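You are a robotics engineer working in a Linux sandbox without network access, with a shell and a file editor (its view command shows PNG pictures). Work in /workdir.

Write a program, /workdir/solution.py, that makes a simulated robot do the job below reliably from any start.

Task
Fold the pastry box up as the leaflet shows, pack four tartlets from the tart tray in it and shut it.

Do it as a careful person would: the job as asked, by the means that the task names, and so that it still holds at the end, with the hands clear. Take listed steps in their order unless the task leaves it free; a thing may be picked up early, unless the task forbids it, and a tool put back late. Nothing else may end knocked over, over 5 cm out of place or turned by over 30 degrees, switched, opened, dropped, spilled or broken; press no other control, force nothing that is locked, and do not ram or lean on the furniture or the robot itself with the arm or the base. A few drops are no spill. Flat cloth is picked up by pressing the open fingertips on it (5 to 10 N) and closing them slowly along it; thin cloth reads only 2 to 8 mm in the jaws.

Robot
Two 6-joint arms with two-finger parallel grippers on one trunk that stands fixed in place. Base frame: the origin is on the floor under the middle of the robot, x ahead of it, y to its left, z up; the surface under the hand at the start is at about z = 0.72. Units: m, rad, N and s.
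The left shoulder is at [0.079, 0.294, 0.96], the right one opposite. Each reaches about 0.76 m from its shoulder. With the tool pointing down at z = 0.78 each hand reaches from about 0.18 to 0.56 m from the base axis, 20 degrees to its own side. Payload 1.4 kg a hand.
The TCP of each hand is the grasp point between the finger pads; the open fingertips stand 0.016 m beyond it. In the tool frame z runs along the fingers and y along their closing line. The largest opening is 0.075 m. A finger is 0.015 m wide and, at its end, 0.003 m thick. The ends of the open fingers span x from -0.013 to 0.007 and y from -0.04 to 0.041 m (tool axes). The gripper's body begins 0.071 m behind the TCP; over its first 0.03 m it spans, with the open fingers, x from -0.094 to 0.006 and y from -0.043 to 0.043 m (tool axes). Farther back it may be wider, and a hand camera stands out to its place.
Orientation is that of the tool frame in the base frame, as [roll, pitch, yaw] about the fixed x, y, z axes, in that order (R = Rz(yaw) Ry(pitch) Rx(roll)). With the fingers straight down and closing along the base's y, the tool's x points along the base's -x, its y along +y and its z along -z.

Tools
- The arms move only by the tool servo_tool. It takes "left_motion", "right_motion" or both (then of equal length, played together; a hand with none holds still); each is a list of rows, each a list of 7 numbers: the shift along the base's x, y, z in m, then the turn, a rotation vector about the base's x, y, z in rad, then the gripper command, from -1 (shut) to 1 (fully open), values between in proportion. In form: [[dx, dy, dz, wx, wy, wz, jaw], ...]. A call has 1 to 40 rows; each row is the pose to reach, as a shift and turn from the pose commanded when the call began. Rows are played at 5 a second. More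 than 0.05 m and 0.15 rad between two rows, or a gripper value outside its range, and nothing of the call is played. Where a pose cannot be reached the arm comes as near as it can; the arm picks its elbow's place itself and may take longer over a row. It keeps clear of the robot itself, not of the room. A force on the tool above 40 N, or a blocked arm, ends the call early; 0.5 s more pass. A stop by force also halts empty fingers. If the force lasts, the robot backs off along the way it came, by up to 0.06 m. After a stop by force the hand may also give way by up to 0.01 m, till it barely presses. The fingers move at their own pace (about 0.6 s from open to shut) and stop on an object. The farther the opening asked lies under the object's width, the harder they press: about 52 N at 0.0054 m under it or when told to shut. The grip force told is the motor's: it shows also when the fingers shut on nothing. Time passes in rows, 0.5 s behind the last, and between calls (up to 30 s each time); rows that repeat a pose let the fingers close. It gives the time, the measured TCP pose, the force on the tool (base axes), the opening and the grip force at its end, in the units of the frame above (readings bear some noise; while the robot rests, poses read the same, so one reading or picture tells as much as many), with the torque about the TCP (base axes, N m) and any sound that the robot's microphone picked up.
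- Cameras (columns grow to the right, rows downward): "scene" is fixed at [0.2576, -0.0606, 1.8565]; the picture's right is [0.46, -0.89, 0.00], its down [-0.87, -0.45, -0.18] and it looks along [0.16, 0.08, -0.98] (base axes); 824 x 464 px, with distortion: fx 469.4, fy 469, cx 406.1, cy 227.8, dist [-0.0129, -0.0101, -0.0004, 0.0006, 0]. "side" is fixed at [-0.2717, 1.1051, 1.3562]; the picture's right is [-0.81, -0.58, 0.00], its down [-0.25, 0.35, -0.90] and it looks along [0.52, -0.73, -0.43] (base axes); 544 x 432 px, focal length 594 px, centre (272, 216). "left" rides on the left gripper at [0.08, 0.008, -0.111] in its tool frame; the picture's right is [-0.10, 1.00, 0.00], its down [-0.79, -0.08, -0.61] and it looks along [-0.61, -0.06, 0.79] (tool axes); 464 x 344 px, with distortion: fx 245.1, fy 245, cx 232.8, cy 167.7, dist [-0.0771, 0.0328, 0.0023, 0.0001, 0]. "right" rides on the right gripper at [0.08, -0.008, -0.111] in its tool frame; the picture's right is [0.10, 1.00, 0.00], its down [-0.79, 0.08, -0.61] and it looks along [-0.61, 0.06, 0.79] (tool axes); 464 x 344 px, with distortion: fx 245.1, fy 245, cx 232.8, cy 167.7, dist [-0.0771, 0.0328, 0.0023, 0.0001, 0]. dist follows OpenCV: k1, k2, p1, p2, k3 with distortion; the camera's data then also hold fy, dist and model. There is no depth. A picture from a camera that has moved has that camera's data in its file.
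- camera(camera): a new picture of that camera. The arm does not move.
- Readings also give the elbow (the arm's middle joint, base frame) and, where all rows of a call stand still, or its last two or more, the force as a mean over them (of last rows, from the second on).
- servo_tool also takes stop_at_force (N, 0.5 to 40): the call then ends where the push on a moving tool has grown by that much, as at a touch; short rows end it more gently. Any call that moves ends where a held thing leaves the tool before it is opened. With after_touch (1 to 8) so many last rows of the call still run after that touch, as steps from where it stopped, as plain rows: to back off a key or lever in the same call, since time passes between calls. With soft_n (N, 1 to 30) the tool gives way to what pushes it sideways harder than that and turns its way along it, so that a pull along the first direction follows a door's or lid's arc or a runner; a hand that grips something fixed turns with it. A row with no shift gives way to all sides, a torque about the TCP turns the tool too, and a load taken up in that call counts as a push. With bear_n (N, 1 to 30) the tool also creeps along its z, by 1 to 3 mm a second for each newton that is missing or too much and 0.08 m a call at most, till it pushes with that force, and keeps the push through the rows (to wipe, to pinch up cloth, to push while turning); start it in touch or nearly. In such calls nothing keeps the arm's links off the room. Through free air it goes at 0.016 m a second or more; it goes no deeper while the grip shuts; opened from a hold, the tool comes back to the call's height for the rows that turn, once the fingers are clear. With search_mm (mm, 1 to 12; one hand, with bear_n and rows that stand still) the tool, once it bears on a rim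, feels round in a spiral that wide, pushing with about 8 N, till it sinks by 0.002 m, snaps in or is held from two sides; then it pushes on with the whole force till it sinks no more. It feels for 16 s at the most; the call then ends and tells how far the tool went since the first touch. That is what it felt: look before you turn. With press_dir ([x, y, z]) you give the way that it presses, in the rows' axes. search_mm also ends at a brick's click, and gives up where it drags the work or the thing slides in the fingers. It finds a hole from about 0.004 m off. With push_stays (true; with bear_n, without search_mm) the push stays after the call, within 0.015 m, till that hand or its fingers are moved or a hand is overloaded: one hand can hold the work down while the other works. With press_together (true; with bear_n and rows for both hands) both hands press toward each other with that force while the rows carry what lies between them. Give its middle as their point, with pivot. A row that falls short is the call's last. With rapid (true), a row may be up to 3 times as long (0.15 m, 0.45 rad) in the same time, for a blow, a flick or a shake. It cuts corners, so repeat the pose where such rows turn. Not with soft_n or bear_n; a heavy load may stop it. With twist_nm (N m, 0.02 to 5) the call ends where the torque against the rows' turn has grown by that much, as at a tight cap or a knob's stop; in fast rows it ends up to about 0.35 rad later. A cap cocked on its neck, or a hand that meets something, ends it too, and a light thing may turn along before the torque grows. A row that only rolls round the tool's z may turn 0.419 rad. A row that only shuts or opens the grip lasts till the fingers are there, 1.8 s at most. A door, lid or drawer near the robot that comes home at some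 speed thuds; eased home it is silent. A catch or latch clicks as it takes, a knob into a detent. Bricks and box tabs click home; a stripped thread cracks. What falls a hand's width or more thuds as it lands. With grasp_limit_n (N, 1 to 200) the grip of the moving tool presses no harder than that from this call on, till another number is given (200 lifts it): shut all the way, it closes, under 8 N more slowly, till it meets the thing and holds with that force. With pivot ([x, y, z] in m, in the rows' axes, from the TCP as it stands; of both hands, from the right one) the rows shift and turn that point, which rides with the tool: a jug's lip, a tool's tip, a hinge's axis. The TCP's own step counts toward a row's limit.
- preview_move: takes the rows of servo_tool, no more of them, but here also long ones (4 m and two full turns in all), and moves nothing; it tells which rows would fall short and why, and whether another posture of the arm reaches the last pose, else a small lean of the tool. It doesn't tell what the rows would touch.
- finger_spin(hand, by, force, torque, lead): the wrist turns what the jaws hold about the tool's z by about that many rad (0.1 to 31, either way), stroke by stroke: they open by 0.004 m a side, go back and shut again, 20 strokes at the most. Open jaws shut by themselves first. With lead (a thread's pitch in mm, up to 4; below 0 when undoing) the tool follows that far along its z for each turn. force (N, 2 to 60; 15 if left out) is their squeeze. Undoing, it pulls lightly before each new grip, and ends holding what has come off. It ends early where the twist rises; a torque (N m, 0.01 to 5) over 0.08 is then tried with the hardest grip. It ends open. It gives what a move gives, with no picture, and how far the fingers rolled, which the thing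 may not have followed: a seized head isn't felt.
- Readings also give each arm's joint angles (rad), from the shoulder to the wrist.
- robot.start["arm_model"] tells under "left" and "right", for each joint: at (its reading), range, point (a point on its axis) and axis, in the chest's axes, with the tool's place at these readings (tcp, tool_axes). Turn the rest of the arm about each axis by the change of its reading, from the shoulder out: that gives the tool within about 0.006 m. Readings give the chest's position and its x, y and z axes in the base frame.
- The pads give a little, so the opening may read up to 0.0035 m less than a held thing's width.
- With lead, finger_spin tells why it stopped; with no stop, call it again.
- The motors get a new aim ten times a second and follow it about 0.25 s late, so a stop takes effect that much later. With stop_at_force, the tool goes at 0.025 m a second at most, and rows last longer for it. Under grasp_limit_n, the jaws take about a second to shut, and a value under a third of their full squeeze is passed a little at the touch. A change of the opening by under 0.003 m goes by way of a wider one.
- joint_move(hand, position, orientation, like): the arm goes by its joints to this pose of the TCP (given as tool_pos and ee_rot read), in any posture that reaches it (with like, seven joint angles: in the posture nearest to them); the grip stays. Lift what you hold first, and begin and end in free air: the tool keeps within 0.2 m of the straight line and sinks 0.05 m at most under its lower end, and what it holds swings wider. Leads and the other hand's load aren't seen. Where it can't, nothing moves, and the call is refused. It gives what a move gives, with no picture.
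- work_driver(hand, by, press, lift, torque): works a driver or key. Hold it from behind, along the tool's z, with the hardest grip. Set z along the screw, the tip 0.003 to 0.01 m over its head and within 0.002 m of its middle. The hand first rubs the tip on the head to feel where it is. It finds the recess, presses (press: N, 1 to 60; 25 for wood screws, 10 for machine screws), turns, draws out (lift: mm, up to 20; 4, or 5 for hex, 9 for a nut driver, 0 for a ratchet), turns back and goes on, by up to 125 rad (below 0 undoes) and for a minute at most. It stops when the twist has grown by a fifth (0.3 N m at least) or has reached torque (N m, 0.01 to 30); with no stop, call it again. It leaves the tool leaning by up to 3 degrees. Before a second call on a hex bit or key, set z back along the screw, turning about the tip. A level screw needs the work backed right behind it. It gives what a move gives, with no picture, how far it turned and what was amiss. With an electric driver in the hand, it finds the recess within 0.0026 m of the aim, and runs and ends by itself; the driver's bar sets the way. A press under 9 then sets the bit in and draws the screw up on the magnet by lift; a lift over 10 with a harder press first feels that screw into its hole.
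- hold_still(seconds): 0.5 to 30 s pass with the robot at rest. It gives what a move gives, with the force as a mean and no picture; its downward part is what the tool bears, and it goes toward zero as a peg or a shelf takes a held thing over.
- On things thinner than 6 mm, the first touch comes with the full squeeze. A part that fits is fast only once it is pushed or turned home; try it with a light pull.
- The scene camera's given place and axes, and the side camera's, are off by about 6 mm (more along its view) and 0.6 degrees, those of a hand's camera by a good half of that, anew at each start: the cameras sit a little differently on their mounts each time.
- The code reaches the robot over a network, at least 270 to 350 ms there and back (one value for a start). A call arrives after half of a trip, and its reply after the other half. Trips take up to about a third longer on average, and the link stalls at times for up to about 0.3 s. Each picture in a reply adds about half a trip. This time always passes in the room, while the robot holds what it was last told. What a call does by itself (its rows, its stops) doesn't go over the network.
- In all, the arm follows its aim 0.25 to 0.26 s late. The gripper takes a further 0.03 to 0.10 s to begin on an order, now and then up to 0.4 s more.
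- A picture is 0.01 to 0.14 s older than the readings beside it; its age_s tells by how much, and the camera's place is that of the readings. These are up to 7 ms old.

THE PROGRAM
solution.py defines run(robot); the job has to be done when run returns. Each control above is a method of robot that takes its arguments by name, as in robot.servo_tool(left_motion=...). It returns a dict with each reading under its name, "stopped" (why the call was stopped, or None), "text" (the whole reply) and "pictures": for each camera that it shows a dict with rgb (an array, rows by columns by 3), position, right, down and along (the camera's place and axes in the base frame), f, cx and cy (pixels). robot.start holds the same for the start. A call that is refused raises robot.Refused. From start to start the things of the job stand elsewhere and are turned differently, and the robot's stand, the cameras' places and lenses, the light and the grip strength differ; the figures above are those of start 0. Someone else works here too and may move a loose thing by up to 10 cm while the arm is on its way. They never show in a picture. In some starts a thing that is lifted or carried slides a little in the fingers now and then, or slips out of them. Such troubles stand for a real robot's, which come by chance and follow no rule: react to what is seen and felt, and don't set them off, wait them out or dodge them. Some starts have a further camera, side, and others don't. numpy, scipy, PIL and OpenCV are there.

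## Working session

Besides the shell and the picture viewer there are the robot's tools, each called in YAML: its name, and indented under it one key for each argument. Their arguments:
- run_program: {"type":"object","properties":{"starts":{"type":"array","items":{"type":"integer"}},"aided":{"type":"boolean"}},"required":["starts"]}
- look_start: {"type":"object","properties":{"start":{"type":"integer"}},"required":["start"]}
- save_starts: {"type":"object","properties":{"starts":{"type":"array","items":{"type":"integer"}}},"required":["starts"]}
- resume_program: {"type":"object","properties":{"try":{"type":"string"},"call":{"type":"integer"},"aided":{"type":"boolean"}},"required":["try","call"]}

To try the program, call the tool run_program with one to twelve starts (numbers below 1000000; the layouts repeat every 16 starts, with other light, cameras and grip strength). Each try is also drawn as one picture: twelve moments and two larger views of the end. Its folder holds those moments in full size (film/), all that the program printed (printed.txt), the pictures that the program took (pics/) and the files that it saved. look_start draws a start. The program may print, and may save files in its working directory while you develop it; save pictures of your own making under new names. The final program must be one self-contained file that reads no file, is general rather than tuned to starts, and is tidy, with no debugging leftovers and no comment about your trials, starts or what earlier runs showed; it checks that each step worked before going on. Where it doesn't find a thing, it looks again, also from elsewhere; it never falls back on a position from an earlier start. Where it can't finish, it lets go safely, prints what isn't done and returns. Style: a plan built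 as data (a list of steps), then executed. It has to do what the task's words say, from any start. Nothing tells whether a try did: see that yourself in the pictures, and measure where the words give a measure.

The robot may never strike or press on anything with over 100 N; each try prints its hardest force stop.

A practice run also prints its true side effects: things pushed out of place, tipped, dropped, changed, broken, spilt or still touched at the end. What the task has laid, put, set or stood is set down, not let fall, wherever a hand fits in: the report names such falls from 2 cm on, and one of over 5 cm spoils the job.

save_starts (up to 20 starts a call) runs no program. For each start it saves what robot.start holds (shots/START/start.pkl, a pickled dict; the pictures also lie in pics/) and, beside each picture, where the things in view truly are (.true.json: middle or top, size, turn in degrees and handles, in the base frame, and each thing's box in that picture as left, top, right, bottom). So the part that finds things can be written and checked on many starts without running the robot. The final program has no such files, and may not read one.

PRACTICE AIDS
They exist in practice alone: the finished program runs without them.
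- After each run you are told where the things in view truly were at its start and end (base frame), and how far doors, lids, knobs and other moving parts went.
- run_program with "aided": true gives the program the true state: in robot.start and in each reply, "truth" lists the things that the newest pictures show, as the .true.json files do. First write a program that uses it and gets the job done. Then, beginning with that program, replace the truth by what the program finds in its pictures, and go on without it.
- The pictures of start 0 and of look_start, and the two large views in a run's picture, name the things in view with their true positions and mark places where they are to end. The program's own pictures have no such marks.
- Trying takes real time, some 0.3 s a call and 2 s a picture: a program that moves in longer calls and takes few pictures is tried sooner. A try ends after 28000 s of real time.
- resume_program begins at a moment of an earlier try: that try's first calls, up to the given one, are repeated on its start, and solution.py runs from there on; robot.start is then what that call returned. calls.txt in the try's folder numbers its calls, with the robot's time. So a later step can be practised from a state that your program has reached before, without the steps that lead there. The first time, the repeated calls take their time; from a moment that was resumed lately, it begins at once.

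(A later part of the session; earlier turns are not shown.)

```bash
cd /workdir; ls; wc -l core.py steps.py dev.py solution.py; cat solution.py
```

```text
__pycache__
col.npy
core.py
dev.py
dv.py
fits.py
lib.py
lid.sh
mk.py
mock.py
mont.py
old
pics
runs
seg.sh
shots
show.py
sol_keep.py
solution.py
start0
steps.py
t10.py
t11.py
t12.py
t13.py
t14.py
t15.py
t2.py
t3.py
t4.py
t5.py
t6.py
t7.py
t8.py
t9.py
t_cal.py
t_col.py
t_ekf.py
t_stiff.py
t_tip.py
tl.sh
trip.py
v
vis.py
  635 core.py
  793 steps.py
  162 dev.py
   37 solution.py
 1627 total
import sys; sys.path.insert(0,'/workdir')
from dev import *
from steps import *
J=Job
SHOW[0]=('  !!','RESULT')

X=[385]
class At:
    def __init__(s,dx,y,yaw): s.v=(dx,y,yaw)
    def __call__(s,c): return np.array(s.v)+[c.x0,0,0]
def first(c):
    from_truth(c); c.park('right'); c.x0=np.clip(c.belief['box'][0],385,415)
def side_up(c,side,ear,*at):
    for _ in range(6):
        if c.belief[side]>38: return
        if c.belief[ear]<10: c.pinch_up(ear)
        else: c.lever_up(side,ear,*at)
    print('RESULT side failed'); raise SystemExit
def place(c,at):
    for _ in range(4):
        if np.hypot(*(c.belief['box'][:2]-at[:2]))>25: c.drag(shift(*at[:2],TABLE)@turn(z=c.belief['box'][2]))
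def curls(c):
    if c.x0>400: c.curl_front('IW',12,(70,))
    c.curl_front('WT',2.5,(125,118,110))
def locked(c):
    if c.belief['FW']<80 or c.belief['WT']<70: print('RESULT not locked'); raise SystemExit
PLAN=[(first,),(J.calibrate,'left'),(place,At(-5,175,0)),(J.calibrate,'right'),
      (side_up,'RS','RBE',At(0,175,10),At(0,175,-5)),(side_up,'LS','LBE',At(0,175,-5),At(0,165,0)),
      (J.bend,'RS',(147,143,139),(76,84),14,10),(J.bend,'LS',(147,143,139),(76,84),14,10,At(0,165,0)),
      (J.hold,'right',(0,-45)),(J.fold_ear,'left','LBE',80),(J.fold_ear,'left','RBE',80),(J.let_go,),(J.hold,'left',(0,40)),(J.fold_ear,'right','LFE',70),(J.fold_ear,'right','RFE',70),(J.let_go,),
      (J.tip_over,'FW',At(0,165,0)),(curls,),(J.hold,'left',(0,35),26),(J.lock_front,'right'),(J.let_go,),(locked,),
      (J.tip_over,'BW',At(-15,170,4)),(J.hold_front,At(0,175,20)),(J.raise_lid,),
      (J.fold_wing,'RW'),(J.present,At(0,175,5)),(J.fold_wing,'LW'),(J.fold_tuck,),(J.push_lid,),
      (J.present,At(0,90,45)),(J.let_go,),(J.pack,),(J.pack,),(J.pack,),(J.pack,),(J.lower_lid,),(J.shut,),
      ]
def run(robot):
    play(begin(robot,Job),PLAN)
```

```bash
cd /workdir; cat core.py
```

```text
import copy
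import itertools
from collections import namedtuple

import cv2
import numpy as np
from scipy.spatial.transform import Rotation

# Lengths are in mm and angles in degrees, except in the joint model and in the robot's calls.
TABLE = 720.0
CARD = 3.0
HANDS = ("left", "right")


class Failed(Exception):
    """A step could not be done."""


# ------------------------------------------------------------------ poses (4 x 4 matrices)

def shift(x=0.0, y=0.0, z=0.0):
    T = np.eye(4)
    T[:3, 3] = x, y, z
    return T


def turn(x=0.0, y=0.0, z=0.0):
    """The turn by a rotation vector."""
    T = np.eye(4)
    T[:3, :3] = cv2.Rodrigues(np.radians([x, y, z]).astype(float))[0]
    return T


def inverse(T):
    return np.linalg.inv(T)


def apply(T, points):
    return np.asarray(points, float) @ T[:3, :3].T + T[:3, 3]


def turn_between(A, B):
    """The rotation vector that takes A's axes to B's."""
    return np.degrees(Rotation.from_matrix(B[:3, :3] @ A[:3, :3].T).as_rotvec())


def between(A, B, part):
    T = turn(*part * turn_between(A, B)) @ A
    T[:3, 3] = A[:3, 3] + part * (B[:3, 3] - A[:3, 3])
    return T


def unit(v):
    return v / (np.linalg.norm(v, axis=-1, keepdims=True) + 1e-12)


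def sin(a):
    return np.sin(np.radians(a))


def cos(a):
    return np.cos(np.radians(a))


# ------------------------------------------------------------------ the arms

JOINT_LOW = np.degrees([-2.583, -1.536, 0.035, -1.536, 0.035, -2.059])
JOINT_HIGH = np.degrees([3.019, 2.059, 3.054, 1.536, 3.107, 2.059])
STIFFNESS = np.array([80, 80, 80, 10, 10, 10.0])  # N m / rad
FLANGE = np.array([44.0, 0.0, 166.3])
UPPER_ARM, FOREARM, WRIST = 264.0, 252.2, 74.0


def shoulder(hand):
    return np.array([60.0, 300.0 if hand == "left" else -300.0, 960.0])


def joints(hand, T):
    """The joint angles for a tool pose, and how far the arm is stretched."""
    w = apply(T, -FLANGE) - shoulder(hand)
    azimuth = np.degrees(np.arctan2(w[1], w[0]))
    Q = turn(z=-azimuth) @ T
    out = np.degrees(np.arctan2(Q[0, 2], -Q[2, 2]))
    side = np.degrees(np.arcsin(np.clip(Q[1, 2], -1, 1)))
    r, v = np.hypot(w[0], w[1]) - 20 - WRIST * sin(out), w[2] + WRIST * cos(out)
    stretch = np.hypot(r, v)
    bend = np.degrees(np.arccos(np.clip(
        (stretch ** 2 - UPPER_ARM ** 2 - FOREARM ** 2) / (2 * UPPER_ARM * FOREARM), -1, 1)))
    lift = np.degrees(np.arctan2(r, v) - np.arctan2(FOREARM * sin(bend), UPPER_ARM + FOREARM * cos(bend)))
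    elbow = bend + 13.76
    M = (turn(y=-out) @ turn(x=side) @ turn(y=180)).T[:3, :3] @ Q[:3, :3]
    roll = np.degrees(np.arctan2(M[1, 0], M[0, 0]))
    return np.array([azimuth, lift, elbow, 180 - lift - elbow - out, 90 + side, roll]), stretch


def links(hand, q):
    """The frames of the upper arm, forearm, wrist, hand and tool."""
    upper = shift(*shoulder(hand)) @ turn(z=q[0]) @ shift(20) @ turn(y=q[1])
    fore = upper @ shift(z=UPPER_ARM) @ turn(y=q[2] - 90)
    wrist = fore @ shift(245, 0, 60) @ turn(y=q[3] - 90)
    palm = wrist @ shift(z=-WRIST) @ turn(x=q[4] - 90)
    return upper, fore, wrist, palm, palm @ turn(y=180) @ turn(z=q[5]) @ shift(*FLANGE)


def margin(hand, T):
    """How far a pose lies within the arm's range: below 0 it is out of reach."""
    q, stretch = joints(hand, T)
    return min((q - JOINT_LOW).min() - 2, (JOINT_HIGH - q).min() - 2, (498 - stretch) / 2)


LIMBS = [  # link, two points on it, the radius at each
    (1, (30, 0, 50), (225, 0, 62), 45, 30),
    (2, (-7, 0, 4), (69, 0, -72), 48, 35),
    (4, (-44, 0, -130), (-44, 0, -175), 32, 32),
    (4, (-15, 0, -101), (90, 0, -126), 8, 14),
    (4, (-86, -52, -76), (-86, 52, -76), 10, 10),
    (4, (-5, -50, -85), (-5, 50, -85), 8, 8),
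    (4, (-5, -22, -10), (-40, -42, -55), 8, 8),
    (4, (-5, 22, -10), (-40, 42, -55), 8, 8),
]
RADII = np.concatenate([np.linspace(*limb[3:], 5) for limb in LIMBS])


def hull(hand, T):
    """The middles of balls that fill the forearm and the hand."""
    frames = [*links(hand, joints(hand, T)[0])[:4], T]
    return np.concatenate([apply(frames[link], np.linspace(a, b, 5)) for link, a, b, _, _ in LIMBS])


def trunk_gap(balls):
    return (np.linalg.norm(np.maximum(balls[:, ::2] - [164, 876], 0), axis=1) - RADII).min()


def arm_gap(balls, others):
    return (np.linalg.norm(balls[:, None] - others, axis=2) - RADII[:, None] - RADII).min()


def pushing(hand, T, force, point):
    """The pose to command so that the soft arm, standing at T, exerts a force at a point of the tool."""
    q = joints(hand, T)[0]
    tips = [apply(links(hand, q + dq)[-1], point) for dq in np.r_[[np.zeros(6)], 0.01 * np.eye(6)]]
    torque = (tips[1:] - tips[0]) / np.radians(0.01) / 1000 @ force
    return links(hand, q + np.degrees(torque / STIFFNESS))[-1] @ inverse(links(hand, q)[-1]) @ T


def loads(hand, q):
    """The weight's torque on the shoulder, elbow and two wrist joints, each near 1 at its largest."""
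    upper, fore, wrist, palm, tool = links(hand, q)
    mass = apply(tool, [-40, 0, -110])

    def lever(frame, axis, point):
        return np.cross(point - frame[:3, 3], [0, 0, -1]) @ frame[:3, axis]
    return np.array([(0.5 * lever(upper, 1, fore[:3, 3]) + 0.5 * lever(upper, 1, mass)) / 300,
                     (0.5 * lever(fore, 1, wrist[:3, 3]) + 0.5 * lever(fore, 1, mass)) / 250,
                     lever(wrist, 1, mass) / 100, lever(palm, 0, mass) / 50])


# ------------------------------------------------------------------ the blank
# Box frame: the origin is under the middle of the bottom, y points to the lid and z up.

def mirrored(outline):
    return [(-x, y) for x, y in outline][::-1]


def symmetric(half):
    return half + mirrored(half)


SIDE = [(81.5, -83), (118.5, -83), (118.5, 83), (81.5, 83)]
FRONT_EAR = [(84.5, -83), (84.5, -130), (106, -130), (117.5, -110), (117.5, -83)]
BACK_EAR = [(84.5, 83), (117.5, 83), (117.5, 107), (106, 127), (84.5, 127)]
WING = [(76.5, 128), (88, 135), (105, 160), (105, 268), (76.5, 279)]
PANELS = {  # name: parent, a point of the crease, its axis, outline
    "base": (None, None, None, symmetric([(81.5, -86.5), (81.5, 86.5)])),
    "RS": ("base", (81.5, 0), (0, -1), SIDE),
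    "LS": ("base", (-81.5, 0), (0, 1), mirrored(SIDE)),
    "RFE": ("RS", (0, -83), (-1, 0), FRONT_EAR),
    "LFE": ("LS", (0, -83), (-1, 0), mirrored(FRONT_EAR)),
    "RBE": ("RS", (0, 83), (1, 0), BACK_EAR),
    "LBE": ("LS", (0, 83), (1, 0), mirrored(BACK_EAR)),
    "FW": ("base", (0, -86.5), (-1, 0), symmetric([(82, -123.5), (82, -86.5)])),
    "WT": ("FW", (0, -123.5), (-1, 0), symmetric([(78, -130.5), (78, -123.5)])),
    "IW": ("WT", (0, -130.5), (-1, 0), symmetric([(77, -166), (78, -130.5)])),
    "BW": ("base", (0, 86.5), (1, 0), symmetric([(81, 86.5), (81, 123.5)])),
    "LID": ("BW", (0, 123.5), (1, 0), symmetric([(76.5, 123.5), (76.5, 286)])),
    "RW": ("LID", (76.5, 0), (0, -1), WING),
    "LW": ("LID", (-76.5, 0), (0, 1), mirrored(WING)),
    "TUCK": ("LID", (0, 286), (1, 0), symmetric([(72, 286), (60, 315)])),
}
NAMES = list(PANELS)
CREASES = NAMES[1:]
OUTLINES = [np.array(PANELS[name][3], float) for name in NAMES]


def panel_frames(angles):
    """For each panel, the pose that takes its points from the flat blank to the folded one."""
    frames = [np.eye(4)]
    for name, angle in zip(CREASES, angles):
        parent, point, axis, _ = PANELS[name]
        frames.append(frames[NAMES.index(parent)] @ shift(*point, CARD / 2) @ turn(*angle * np.array(axis))
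                      @ shift(-point[0], -point[1], -CARD / 2))
    return np.array(frames)


def on_panels(frames, panel, points):
    return np.einsum("nij,nj->ni", frames[panel, :3, :3], points) + frames[panel, :3, 3]


def rim_samples():
    rows = []
    for k, outline in enumerate(OUTLINES):
        for a, b in zip(outline, np.roll(outline, -1, 0)):
            count = max(1, int(np.linalg.norm(b - a) / 4))
            rows += [[k, *(a + (b - a) * (i + 0.5) / count), 0, *unit(b - a), 0] for i in range(count)]
    rows = np.array(rows)
    return rows[:, 0].astype(int), rows[:, 1:4], rows[:, 4:7]


RIM_PANEL, RIM_POINT, RIM_ALONG = rim_samples()
RIM_OUT = np.cross(RIM_ALONG, [0, 0, 1])
FACE_POINT = 0.7 * RIM_POINT + 0.3 * np.array([[*o.mean(0), 0] for o in OUTLINES])[RIM_PANEL]


def beyond(outline, points):
    """How far points lie outside a convex outline: below 0 they are within it."""
    out = unit(np.roll(outline, -1, 0) - outline)[:, ::-1] * [1, -1]
    return (points[..., :2] @ out.T - (outline * out).sum(1)).max(-1)


def card_gap(frames, points, names=NAMES):
    """About how far each point is from the nearest of some panels."""
    gaps = []
    for k in map(NAMES.index, names):
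        local = apply(inverse(frames[k]), points)
        gaps.append(np.maximum(beyond(OUTLINES[k], local), abs(local[:, 2] - CARD / 2) - CARD / 2))
    return np.min(gaps, 0)


def first_hit(frames, eye, rays):
    """The distance at which each ray meets the card, and the panel that it meets (-1: none)."""
    nearest, which = np.full(len(rays), np.inf), np.full(len(rays), -1)
    for k, outline in enumerate(OUTLINES):
        e, v = apply(inverse(frames[k]), eye), rays @ frames[k, :3, :3]
        sides = np.roll(outline, -1, 0) - outline
        for z in (0, CARD):
            s = (z - e[2]) / np.where(abs(v[:, 2]) < 1e-9, 1e-9, v[:, 2])
            q = (e[:2] + s[:, None] * v[:, :2])[:, None] - outline
            hit = (q[..., 1] * sides[:, 0] >= q[..., 0] * sides[:, 1]).all(1) & (s > 0) & (s < nearest)
            nearest[hit], which[hit] = s[hit], k
    return nearest, which


# ------------------------------------------------------------------ pictures

class View:
    """A picture with its camera's data, and the tool's read pose if a hand carries the camera."""

    def __init__(self, camera, picture, tool=None):
        self.camera, self.tool, self.rgb = camera, tool, picture["rgb"]
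        self.size = np.array(self.rgb.shape[1::-1])
        self.focal = np.array([picture["f"], picture.get("fy", picture["f"])])
        self.centre = np.array([picture["cx"], picture["cy"]])
        self.dist = np.array(picture.get("dist", np.zeros(5)), float)
        self.pose = shift(*1000 * np.array(picture["position"]))
        u, _, vt = np.linalg.svd(np.array([picture["right"], picture["down"], picture["along"]]).T)
        self.pose[:3, :3] = u @ vt
        self.smooth = cv2.GaussianBlur(self.rgb.astype(np.float32), (0, 0), 0.7)
        log = np.log(self.smooth + 4)
        self.red, self.yellow = log[..., 0] - log[..., 1], log[..., 1] - log[..., 2]

    def pixels(self, points):
        """Where points, given in the camera's axes, show in the picture."""
        x, y = np.moveaxis(points[..., :2] / np.maximum(points[..., 2:], 1), -1, 0)
        k1, k2, p1, p2, k3 = self.dist
        r = np.minimum(x * x + y * y, 2.0)
        g = 1 + k1 * r + k2 * r ** 2 + k3 * r ** 3
        return np.stack([x * g + 2 * p1 * x * y + p2 * (r + 2 * x * x),
                         y * g + 2 * p2 * x * y + p1 * (r + 2 * y * y)], -1) * self.focal + self.centre

    def shows(self, points, border=4):
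        uv = self.pixels(points)
        return (uv > border).all(-1) & (uv < self.size - 1 - border).all(-1) & (points[..., 2] > 20)


def sample(image, uv):
    uv = uv.astype(np.float32)
    return cv2.remap(image, uv[..., 0], uv[..., 1], cv2.INTER_LINEAR, borderValue=0)


def card_map(view, frames):
    """+1 on card, -1 on the background, 0 where a dark hand hides it; frames are in the camera's axes."""
    points = on_panels(frames, RIM_PANEL, FACE_POINT)
    u, v = view.pixels(points[view.shows(points)]).round().astype(int).T
    red, warm, green = view.red, view.red + view.yellow, view.smooth[..., 1]
    seed = (warm[v, u] > 0.25) & (red[v, u] > 0.04) & (green[v, u] > 20)
    if seed.sum() < 10:
        return np.zeros_like(red)
    red0, warm0, green0 = (np.median(m[v[seed], u[seed]]) for m in (red, warm, green))
    card = np.clip(np.minimum.reduce([(red - red0 + 0.09) / 0.05, (warm - warm0 + 0.24) / 0.12,
                                      (red0 + 0.25 - red) / 0.07]), -1, 1)
    dark = np.clip((0.72 * green0 - green) / (0.12 * green0), 0, 1)
    return np.where(card < 0, card * (1 - dark), card).astype(np.float32)


def silhouette(view, frames):
    """The card's outline against the background: panels, points on them, pixels and outward normals."""
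    eye = np.array([inverse(F)[:3, 3] for F in frames])[RIM_PANEL]
    points = RIM_POINT.copy()
    points[:, 2] = np.where((((eye - points) * RIM_OUT).sum(1) > 0) == (eye[:, 2] > CARD / 2), 0, CARD)
    X = on_panels(frames, RIM_PANEL, points)
    along, out = (on_panels(frames, RIM_PANEL, points + d) - X for d in (RIM_ALONG, RIM_OUT))
    side = unit(np.cross(X, along))
    side *= np.sign((side * out).sum(1))[:, None]
    uv = view.pixels(X)
    normal = unit(view.pixels(X + 0.1 * along) - uv)[:, ::-1] * [1, -1]
    normal *= np.sign(((view.pixels(X + 0.1 * side) - uv) * normal).sum(1))[:, None]
    keep = np.flatnonzero(view.shows(X))
    for gap in (1.5, 4):
        keep = keep[first_hit(frames, np.zeros(3), unit(X[keep]) + side[keep] * gap / view.focal[0])[1] < 0]
    return RIM_PANEL[keep], points[keep], uv[keep], normal[keep]


def find_edges(card, uv, normal, reach):
    """The step from card to background along each normal: its pixel, whether found, whether in view."""
    steps = np.arange(-reach - 4, reach + 4.1, 0.5)
    profile = sample(card, uv[:, None] + steps[:, None] * normal[:, None])
    total = np.c_[np.zeros(len(uv)), np.cumsum(profile, 1)]
    j = np.arange(8, len(steps) - 8)
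    inner, outer = (total[:, j] - total[:, j - 8]) / 8, (total[:, j + 9] - total[:, j + 1]) / 8
    best = np.arange(len(uv)), (inner - outer - 0.3 * (steps[j] / reach) ** 2).argmax(1)
    return (uv + steps[j][best[1]][:, None] * normal, (inner[best] > 0.3) & (outer[best] < -0.3),
            abs(profile).mean(1) > 0.6)


def coarse_shift(view, card, frames, reach=80):
    """The shift in the picture that best lays the model over the card map."""
    step = 4
    u, v = np.meshgrid(*(np.arange(-reach, n + reach, step) for n in view.size))
    rays = np.c_[(np.c_[u.ravel(), v.ravel()] - view.centre) / view.focal, np.ones(u.size)]
    inside = (first_hit(frames, np.zeros(3), rays)[1] >= 0).reshape(u.shape).astype(np.float32)
    model = 2 * inside - cv2.dilate(inside, np.ones((15, 15)))
    score = cv2.matchTemplate(model, np.ascontiguousarray(card[::step, ::step]), cv2.TM_CCORR)
    return reach - step * np.array(cv2.minMaxLoc(score)[3])


def find_fingertip(view, uv, half=16, zoom=4):
    """The pixel of a dark fingertip near uv, or None if it doesn't stand out."""
    u, v = np.round(uv).astype(int)
    grey = cv2.GaussianBlur(view.rgb[v - half:v + half, u - half:u + half].astype(np.float32).mean(2), (0, 0), 0.5)
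    grey = cv2.resize(grey, None, fx=zoom, fy=zoom, interpolation=cv2.INTER_CUBIC)
    dark, light = np.percentile(grey[-6 * zoom:], 10), np.percentile(grey[:half * zoom], 40)
    if light <= 1.6 * dark or np.percentile(grey[:4 * zoom], 3) < (dark + light) / 2:
        return None
    labels = cv2.connectedComponents((grey < (dark + light) / 2).astype(np.uint8))[1]
    y, x = np.nonzero(labels == np.bincount(labels[-1], minlength=2)[1:].argmax() + 1)
    top = y < y.min() + 2.5 * zoom
    return (np.array([x[top].mean(), y[top].mean()]) + 0.5) / zoom - 0.5 + [u - half, v - half]


def from_above(view, eye, height, step):
    """A grid over the bench at a height, the pixels where it shows, and whether it shows."""
    grid = np.stack(np.meshgrid(np.arange(100, 850, step), np.arange(-650, 700, step), indexing="ij"), -1)
    points = apply(inverse(eye), np.dstack([grid, np.full(grid.shape[:2], TABLE + height)]))
    return grid, view.pixels(points), view.shows(points, 1)


def find_tartlets(view, eye, step=1.5):
    """The middles of the round red fillings that lie in a yellow crust."""
    grid, uv, shown = from_above(view, eye, 20, step)
    red = ((sample(view.red, uv) > 0.75) & shown).astype(np.uint8)
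    crust = sample(view.yellow, uv) - np.median(view.yellow) > 0.3
    found = []
    for blob in cv2.findContours(cv2.morphologyEx(red, cv2.MORPH_CLOSE, np.ones((3, 3))), cv2.RETR_EXTERNAL, cv2.CHAIN_APPROX_NONE)[0]:
        (v, u), radius = cv2.minEnclosingCircle(blob)
        if 15 < radius * step < 28:
            middle = grid[0, 0] + step * np.array([u, v])
            off = np.linalg.norm(grid - middle, axis=2)
            if red[off < 8].mean() > 0.5 and red[off < radius * step].mean() > 0.6 and crust[abs(off - radius * step - 2) < 2].mean() > 0.12:
                found.append(middle)
    return found


# ------------------------------------------------------------------ what is known

class Belief:
    """A Kalman filter over the errors of arms and cameras, the box's pose and its creases' angles."""

    PARTS = {  # name: mean, standard deviation
        **{hand + " joints": ([0] * 6, [2, 1.5, 2, 2.5, 2, 2.5]) for hand in HANDS},
        **{hand + " sag": ([0.9, 1.5, 0.5, 0.3], [0.8, 0.8, 0.6, 0.5]) for hand in HANDS},
        **{hand: ([0] * 6, [2.5] * 3 + [0.35] * 3) for hand in HANDS},
        "scene": ([0] * 6, [6, 6, 9] + [0.6] * 3),
        "play": ([0] * 6, [0.15, 0.1, 0.1, 0.2, 0.3, 0.3]),
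        "box": ([0] * 3, [8, 8, 3]),
        **{name: ([0], [0.2]) for name in CREASES},
    }

    def __init__(self):
        ends = np.cumsum([len(mean) for mean, _ in self.PARTS.values()])
        self.at = {name: np.arange(end - len(part[0]), end) for (name, part), end in zip(self.PARTS.items(), ends)}
        self.x = np.concatenate([mean for mean, _ in self.PARTS.values()]).astype(float)
        self.cov = np.diag(np.concatenate([spread for _, spread in self.PARTS.values()]) ** 2)

    def __getitem__(self, name):
        return self.x[self.at[name]].squeeze()[()]

    def spread(self, name):
        return np.sqrt(np.diag(self.cov)[self.at[name]]).squeeze()[()]

    def expect(self, name, value, spread):
        """Replace what is known of a part."""
        i = self.at[name]
        self.x[i], self.cov[i], self.cov[:, i] = value, 0, 0
        self.cov[i, i] = np.square(spread)

    def loosen(self, name, spread):
        self.cov[self.at[name], self.at[name]] += np.square(spread)

    def box(self):
        x, y, yaw = self["box"]
        return shift(x, y, TABLE) @ turn(z=yaw)

    def panels(self):
        return self.box() @ panel_frames(self.x[-len(CREASES):])

    def true(self, hand, read):
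        """Where a tool truly is that reads this pose."""
        q = joints(hand, read)[0]
        error = self[hand + " joints"] + self["play"] + np.r_[0, self[hand + " sag"] * loads(hand, q), 0]
        return links(hand, q + error)[-1] @ inverse(links(hand, q)[-1]) @ read

    def read(self, hand, true):
        """What a tool reads that truly is at this pose."""
        read = true
        for _ in range(4):
            read = read @ inverse(self.true(hand, read)) @ true
        return read

    def mount(self, view):
        """The camera's pose on its tool or, for a fixed one, in the room."""
        error = self[view.camera]
        pose = view.pose if view.tool is None else inverse(view.tool) @ view.pose
        return pose @ shift(*error[:3]) @ turn(*error[3:])

    def eye(self, view):
        return self.mount(view) if view.tool is None else self.true(view.camera, view.tool) @ self.mount(view)

    def correct(self, prior, names, residuals, noise, scale):
        """One step of an iterated, robust update from the prior state; returns the covariance after it."""
        index = np.concatenate([self.at[name] for name in names])
        e, slopes = residuals(), []
        for i in index:
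            self.x[i] += 0.01
            slopes.append((residuals() - e) / 0.01)
            self.x[i] -= 0.01
        J = np.array(slopes).T
        weighted = J.T / (1 + (e / scale) ** 2) ** 2 / noise ** 2
        gain = self.cov[:, index] @ np.linalg.inv(np.eye(len(index)) + weighted @ J @ self.cov[np.ix_(index, index)])
        self.x = prior - gain @ weighted @ (e - J @ (self.x - prior)[index])
        return self.cov - gain @ weighted @ J @ self.cov[index]

    def see_fingers(self, view, opening):
        """Learn from the fingertips in a hand's picture how its camera sits."""
        tips = np.array([[5, side * (opening / 2 + 2.4), 16] for side in (-1, 1)])

        def pixels():
            return view.pixels(apply(inverse(self.mount(view)), tips))
        found = [find_fingertip(view, uv) for uv in pixels()]
        if any(uv is None for uv in found):
            return False
        prior = self.x.copy()
        for _ in range(2):
            cov = self.correct(prior, [view.camera], lambda: (pixels() - found).ravel(), 1.2, 15)
        self.cov = cov
        return True

    def see_box(self, view, wide=False):
        """Fit the card's outline to a picture. Returns the share of it that fits; a poor fit is dropped."""
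        prior, names = self.x.copy(), [view.camera, "box"] + CREASES
        if view.tool is not None:
            names += [view.camera + " joints", view.camera + " sag", "play"]

        def frames():
            return inverse(self.eye(view)) @ self.panels()
        card, share = card_map(view, frames()), 0.0
        if wide:
            panel, points, uv, _ = silhouette(view, frames())
            aim = uv + coarse_shift(view, card, frames())
            for _ in range(2 if len(uv) else 0):
                self.correct(prior, names, lambda: (view.pixels(on_panels(frames(), panel, points)) - aim).ravel(), 30, 99)
        for reach in (30, 20, 20, 12, 8, 5, 3) if wide else (20, 12, 8, 5, 3):
            panel, points, uv, normal = silhouette(view, frames())
            if len(uv) < 15:
                break
            edge, found, in_view = find_edges(card, uv, normal, reach)
            if found.sum() < 15:
                break

            def residuals():
                return ((view.pixels(on_panels(frames(), panel, points)) - edge) * normal).sum(1)[found]
            for _ in range(2):
                cov = self.correct(prior, names, residuals, max(2.0, 0.4 * reach), max(1.2, 0.3 * reach))
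        else:
            share = (abs(residuals()) < 1.5).sum() / max((in_view | found).sum(), 25)
        self.debug = dict(play=self["play"].copy(), n=len(uv), found=int(found.sum()) if len(uv) >= 15 else 0, eye=self.eye(view))
        if share < 0.5:
            self.x = prior
        else:
            self.cov = cov
            self.expect("play", *self.PARTS["play"])
            if view.tool is not None:
                self.loosen(view.camera + " joints", 0.06)
        return share


# ------------------------------------------------------------------ driving the robot

def finger(side, opening, x=0.0):
    """The end of a finger's inner face in the tool frame; side is the sign of its y."""
    return np.array([x, side * opening / 2, 16.0])


def finger_points(side, opening):
    """Points on a finger's faces in the tool frame, from its end up."""
    return np.array([(x, side * (opening / 2 + y), 16 - h) for h in np.arange(0, 70, 2.0)
                     for y in (0, 3 + 0.36 * h) for x in np.linspace(6, -9 - 0.75 * h, 4)])


def tool(at, heading, roll=0.0, pitch=0.0, point=finger(0, 0)):
    """The tool pose that puts one of its points at a place.

    The camera's side faces the heading; the top leans by roll to the tool's +y and by pitch to the camera's side.
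    """
    return shift(*at) @ turn(z=heading) @ turn(x=roll) @ turn(y=pitch) @ turn(x=180) @ shift(*-point)


# A leg of a path ends at a pose, with an opening (None: as before) and a force exerted at a tool point.
Leg = namedtuple("Leg", "pose jaw push point", defaults=(None, (0, 0, 0), (0, 0, 16)))


class Cell:
    """The robot and what is known of the room. Poses are true ones, in the box frame."""

    def __init__(self, robot):
        self.robot, self.reply, self.belief = robot, robot.start, Belief()
        self.aim = {hand: self.reading(hand) for hand in HANDS}
        self.mounts = {hand: inverse(self.aim[hand]) @ View(hand, robot.start["pictures"][hand]).pose
                       for hand in HANDS if hand in robot.start["pictures"]}
        self.trim = {hand: np.zeros(6) for hand in HANDS}
        self.goal = {hand: None for hand in HANDS}
        self.jaw = {hand: min(75.0, self.opening(hand)) for hand in HANDS}

    def reading(self, hand):
        T = shift(*1000 * np.array(self.reply[hand + "_tool_pos"]))
        T[:3, :3] = Rotation.from_euler("xyz", self.reply[hand + "_ee_rot"]).as_matrix()
        return T

    def opening(self, hand):
        return 1000 * self.reply[hand + "_gripper_width"]

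    def force(self, hand):
        return np.array(self.reply[hand + "_contact_force"]) @ self.belief.box()[:3, :3]

    def pose(self, hand):
        return inverse(self.belief.box()) @ self.belief.true(hand, self.reading(hand))

    def command(self, hand, leg):
        box = self.belief.box()
        read = pushing(hand, self.belief.read(hand, box @ leg.pose), box[:3, :3] @ leg.push, leg.point)
        T = turn(*self.trim[hand][3:]) @ read
        T[:3, 3] = read[:3, 3] + self.trim[hand][:3]
        return T

    def move(self, speed=150, **paths):
        """Play the hands' paths together, leg by leg. Returns whether they ran to their ends."""
        options = {key: paths.pop(key) for key in list(paths) if key not in HANDS}
        rows = {hand: [] for hand in paths}
        last = {hand: (self.aim[hand], self.jaw[hand]) for hand in paths}
        for i in range(max(map(len, paths.values()))):
            ends = {}
            for hand, path in paths.items():
                leg = path[min(i, len(path) - 1)]
                leg = self.goal[hand] = Leg(*leg) if isinstance(leg, tuple) else Leg(leg)
                ends[hand] = self.command(hand, leg), last[hand][1] if leg.jaw is None else leg.jaw
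            count = 1 + int(max(max(np.linalg.norm((ends[h][0] - last[h][0])[:3, 3]) * 5 / speed,
                                    np.linalg.norm(turn_between(last[h][0], ends[h][0])) / min(8, 2 + speed / 12))
                                for h in paths))
            for hand in paths:
                (A, a), (B, b) = last[hand], ends[hand]
                rows[hand] += [(between(A, B, k / count), a + (b - a) * k / count) for k in range(1, count + 1)]
            last = ends
        for first in range(0, len(rows[hand]), 40):
            if not self.play({hand: rows[hand][first:first + 40] for hand in rows}, options):
                return False
        return True

    def play(self, rows, options):
        motions = {hand + "_motion": [[*map(float, (T - self.aim[hand])[:3, 3] / 1000),
                                       *map(float, np.radians(turn_between(self.aim[hand], T))),
                                       float(np.clip(jaw / 37.5 - 1, -1, 1))] for T, jaw in rows[hand]]
                   for hand in rows}
        self.reply = self.robot.servo_tool(**motions, **options)
        done = not self.reply["stopped"] and "out of reach" not in self.reply["text"]
        for hand in rows:
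            self.aim[hand], self.jaw[hand] = rows[hand][-1]
        for hand in () if done else HANDS if self.reply["stopped"] else rows:
            self.aim[hand], self.trim[hand] = self.reading(hand), np.zeros(6)
        return done

    def lag(self, hand):
        """How far the tool falls short of its goal: shift and turn in the room's axes."""
        want, has = self.belief.read(hand, self.belief.box() @ self.goal[hand].pose), self.reading(hand)
        return np.r_[(want - has)[:3, 3], turn_between(has, want)]

    def settle(self, *hands, within=1.2, limit=12):
        """Trim the commands of hands in free air till they are at their goals."""
        for _ in range(3):
            off = [h for h in hands if np.linalg.norm(self.lag(h)[:3]) > within or np.linalg.norm(self.lag(h)[3:]) > 1.5]
            if not off:
                return
            for hand in off:
                self.trim[hand] = np.clip(self.trim[hand] + self.lag(hand), -limit, limit)
            self.move(**{hand: [self.goal[hand]] for hand in off})

    def view(self, camera):
        """A new picture; it is taken again if the hand was still on its way."""
        for again in (True, False):
            self.reply = {**self.reply, **self.robot.camera(camera=camera)}
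            view = View(camera, self.reply["pictures"][camera])
            if camera in HANDS:
                view.tool = view.pose @ inverse(self.mounts[camera])
                self.drift = np.linalg.norm((view.tool - self.reading(camera))[:3, 3])  # DEV
            if view.tool is None or not again or np.linalg.norm((view.tool - self.reading(camera))[:3, 3]) < 4:
                return view
            self.reply = self.robot.hold_still(seconds=0.5)
```

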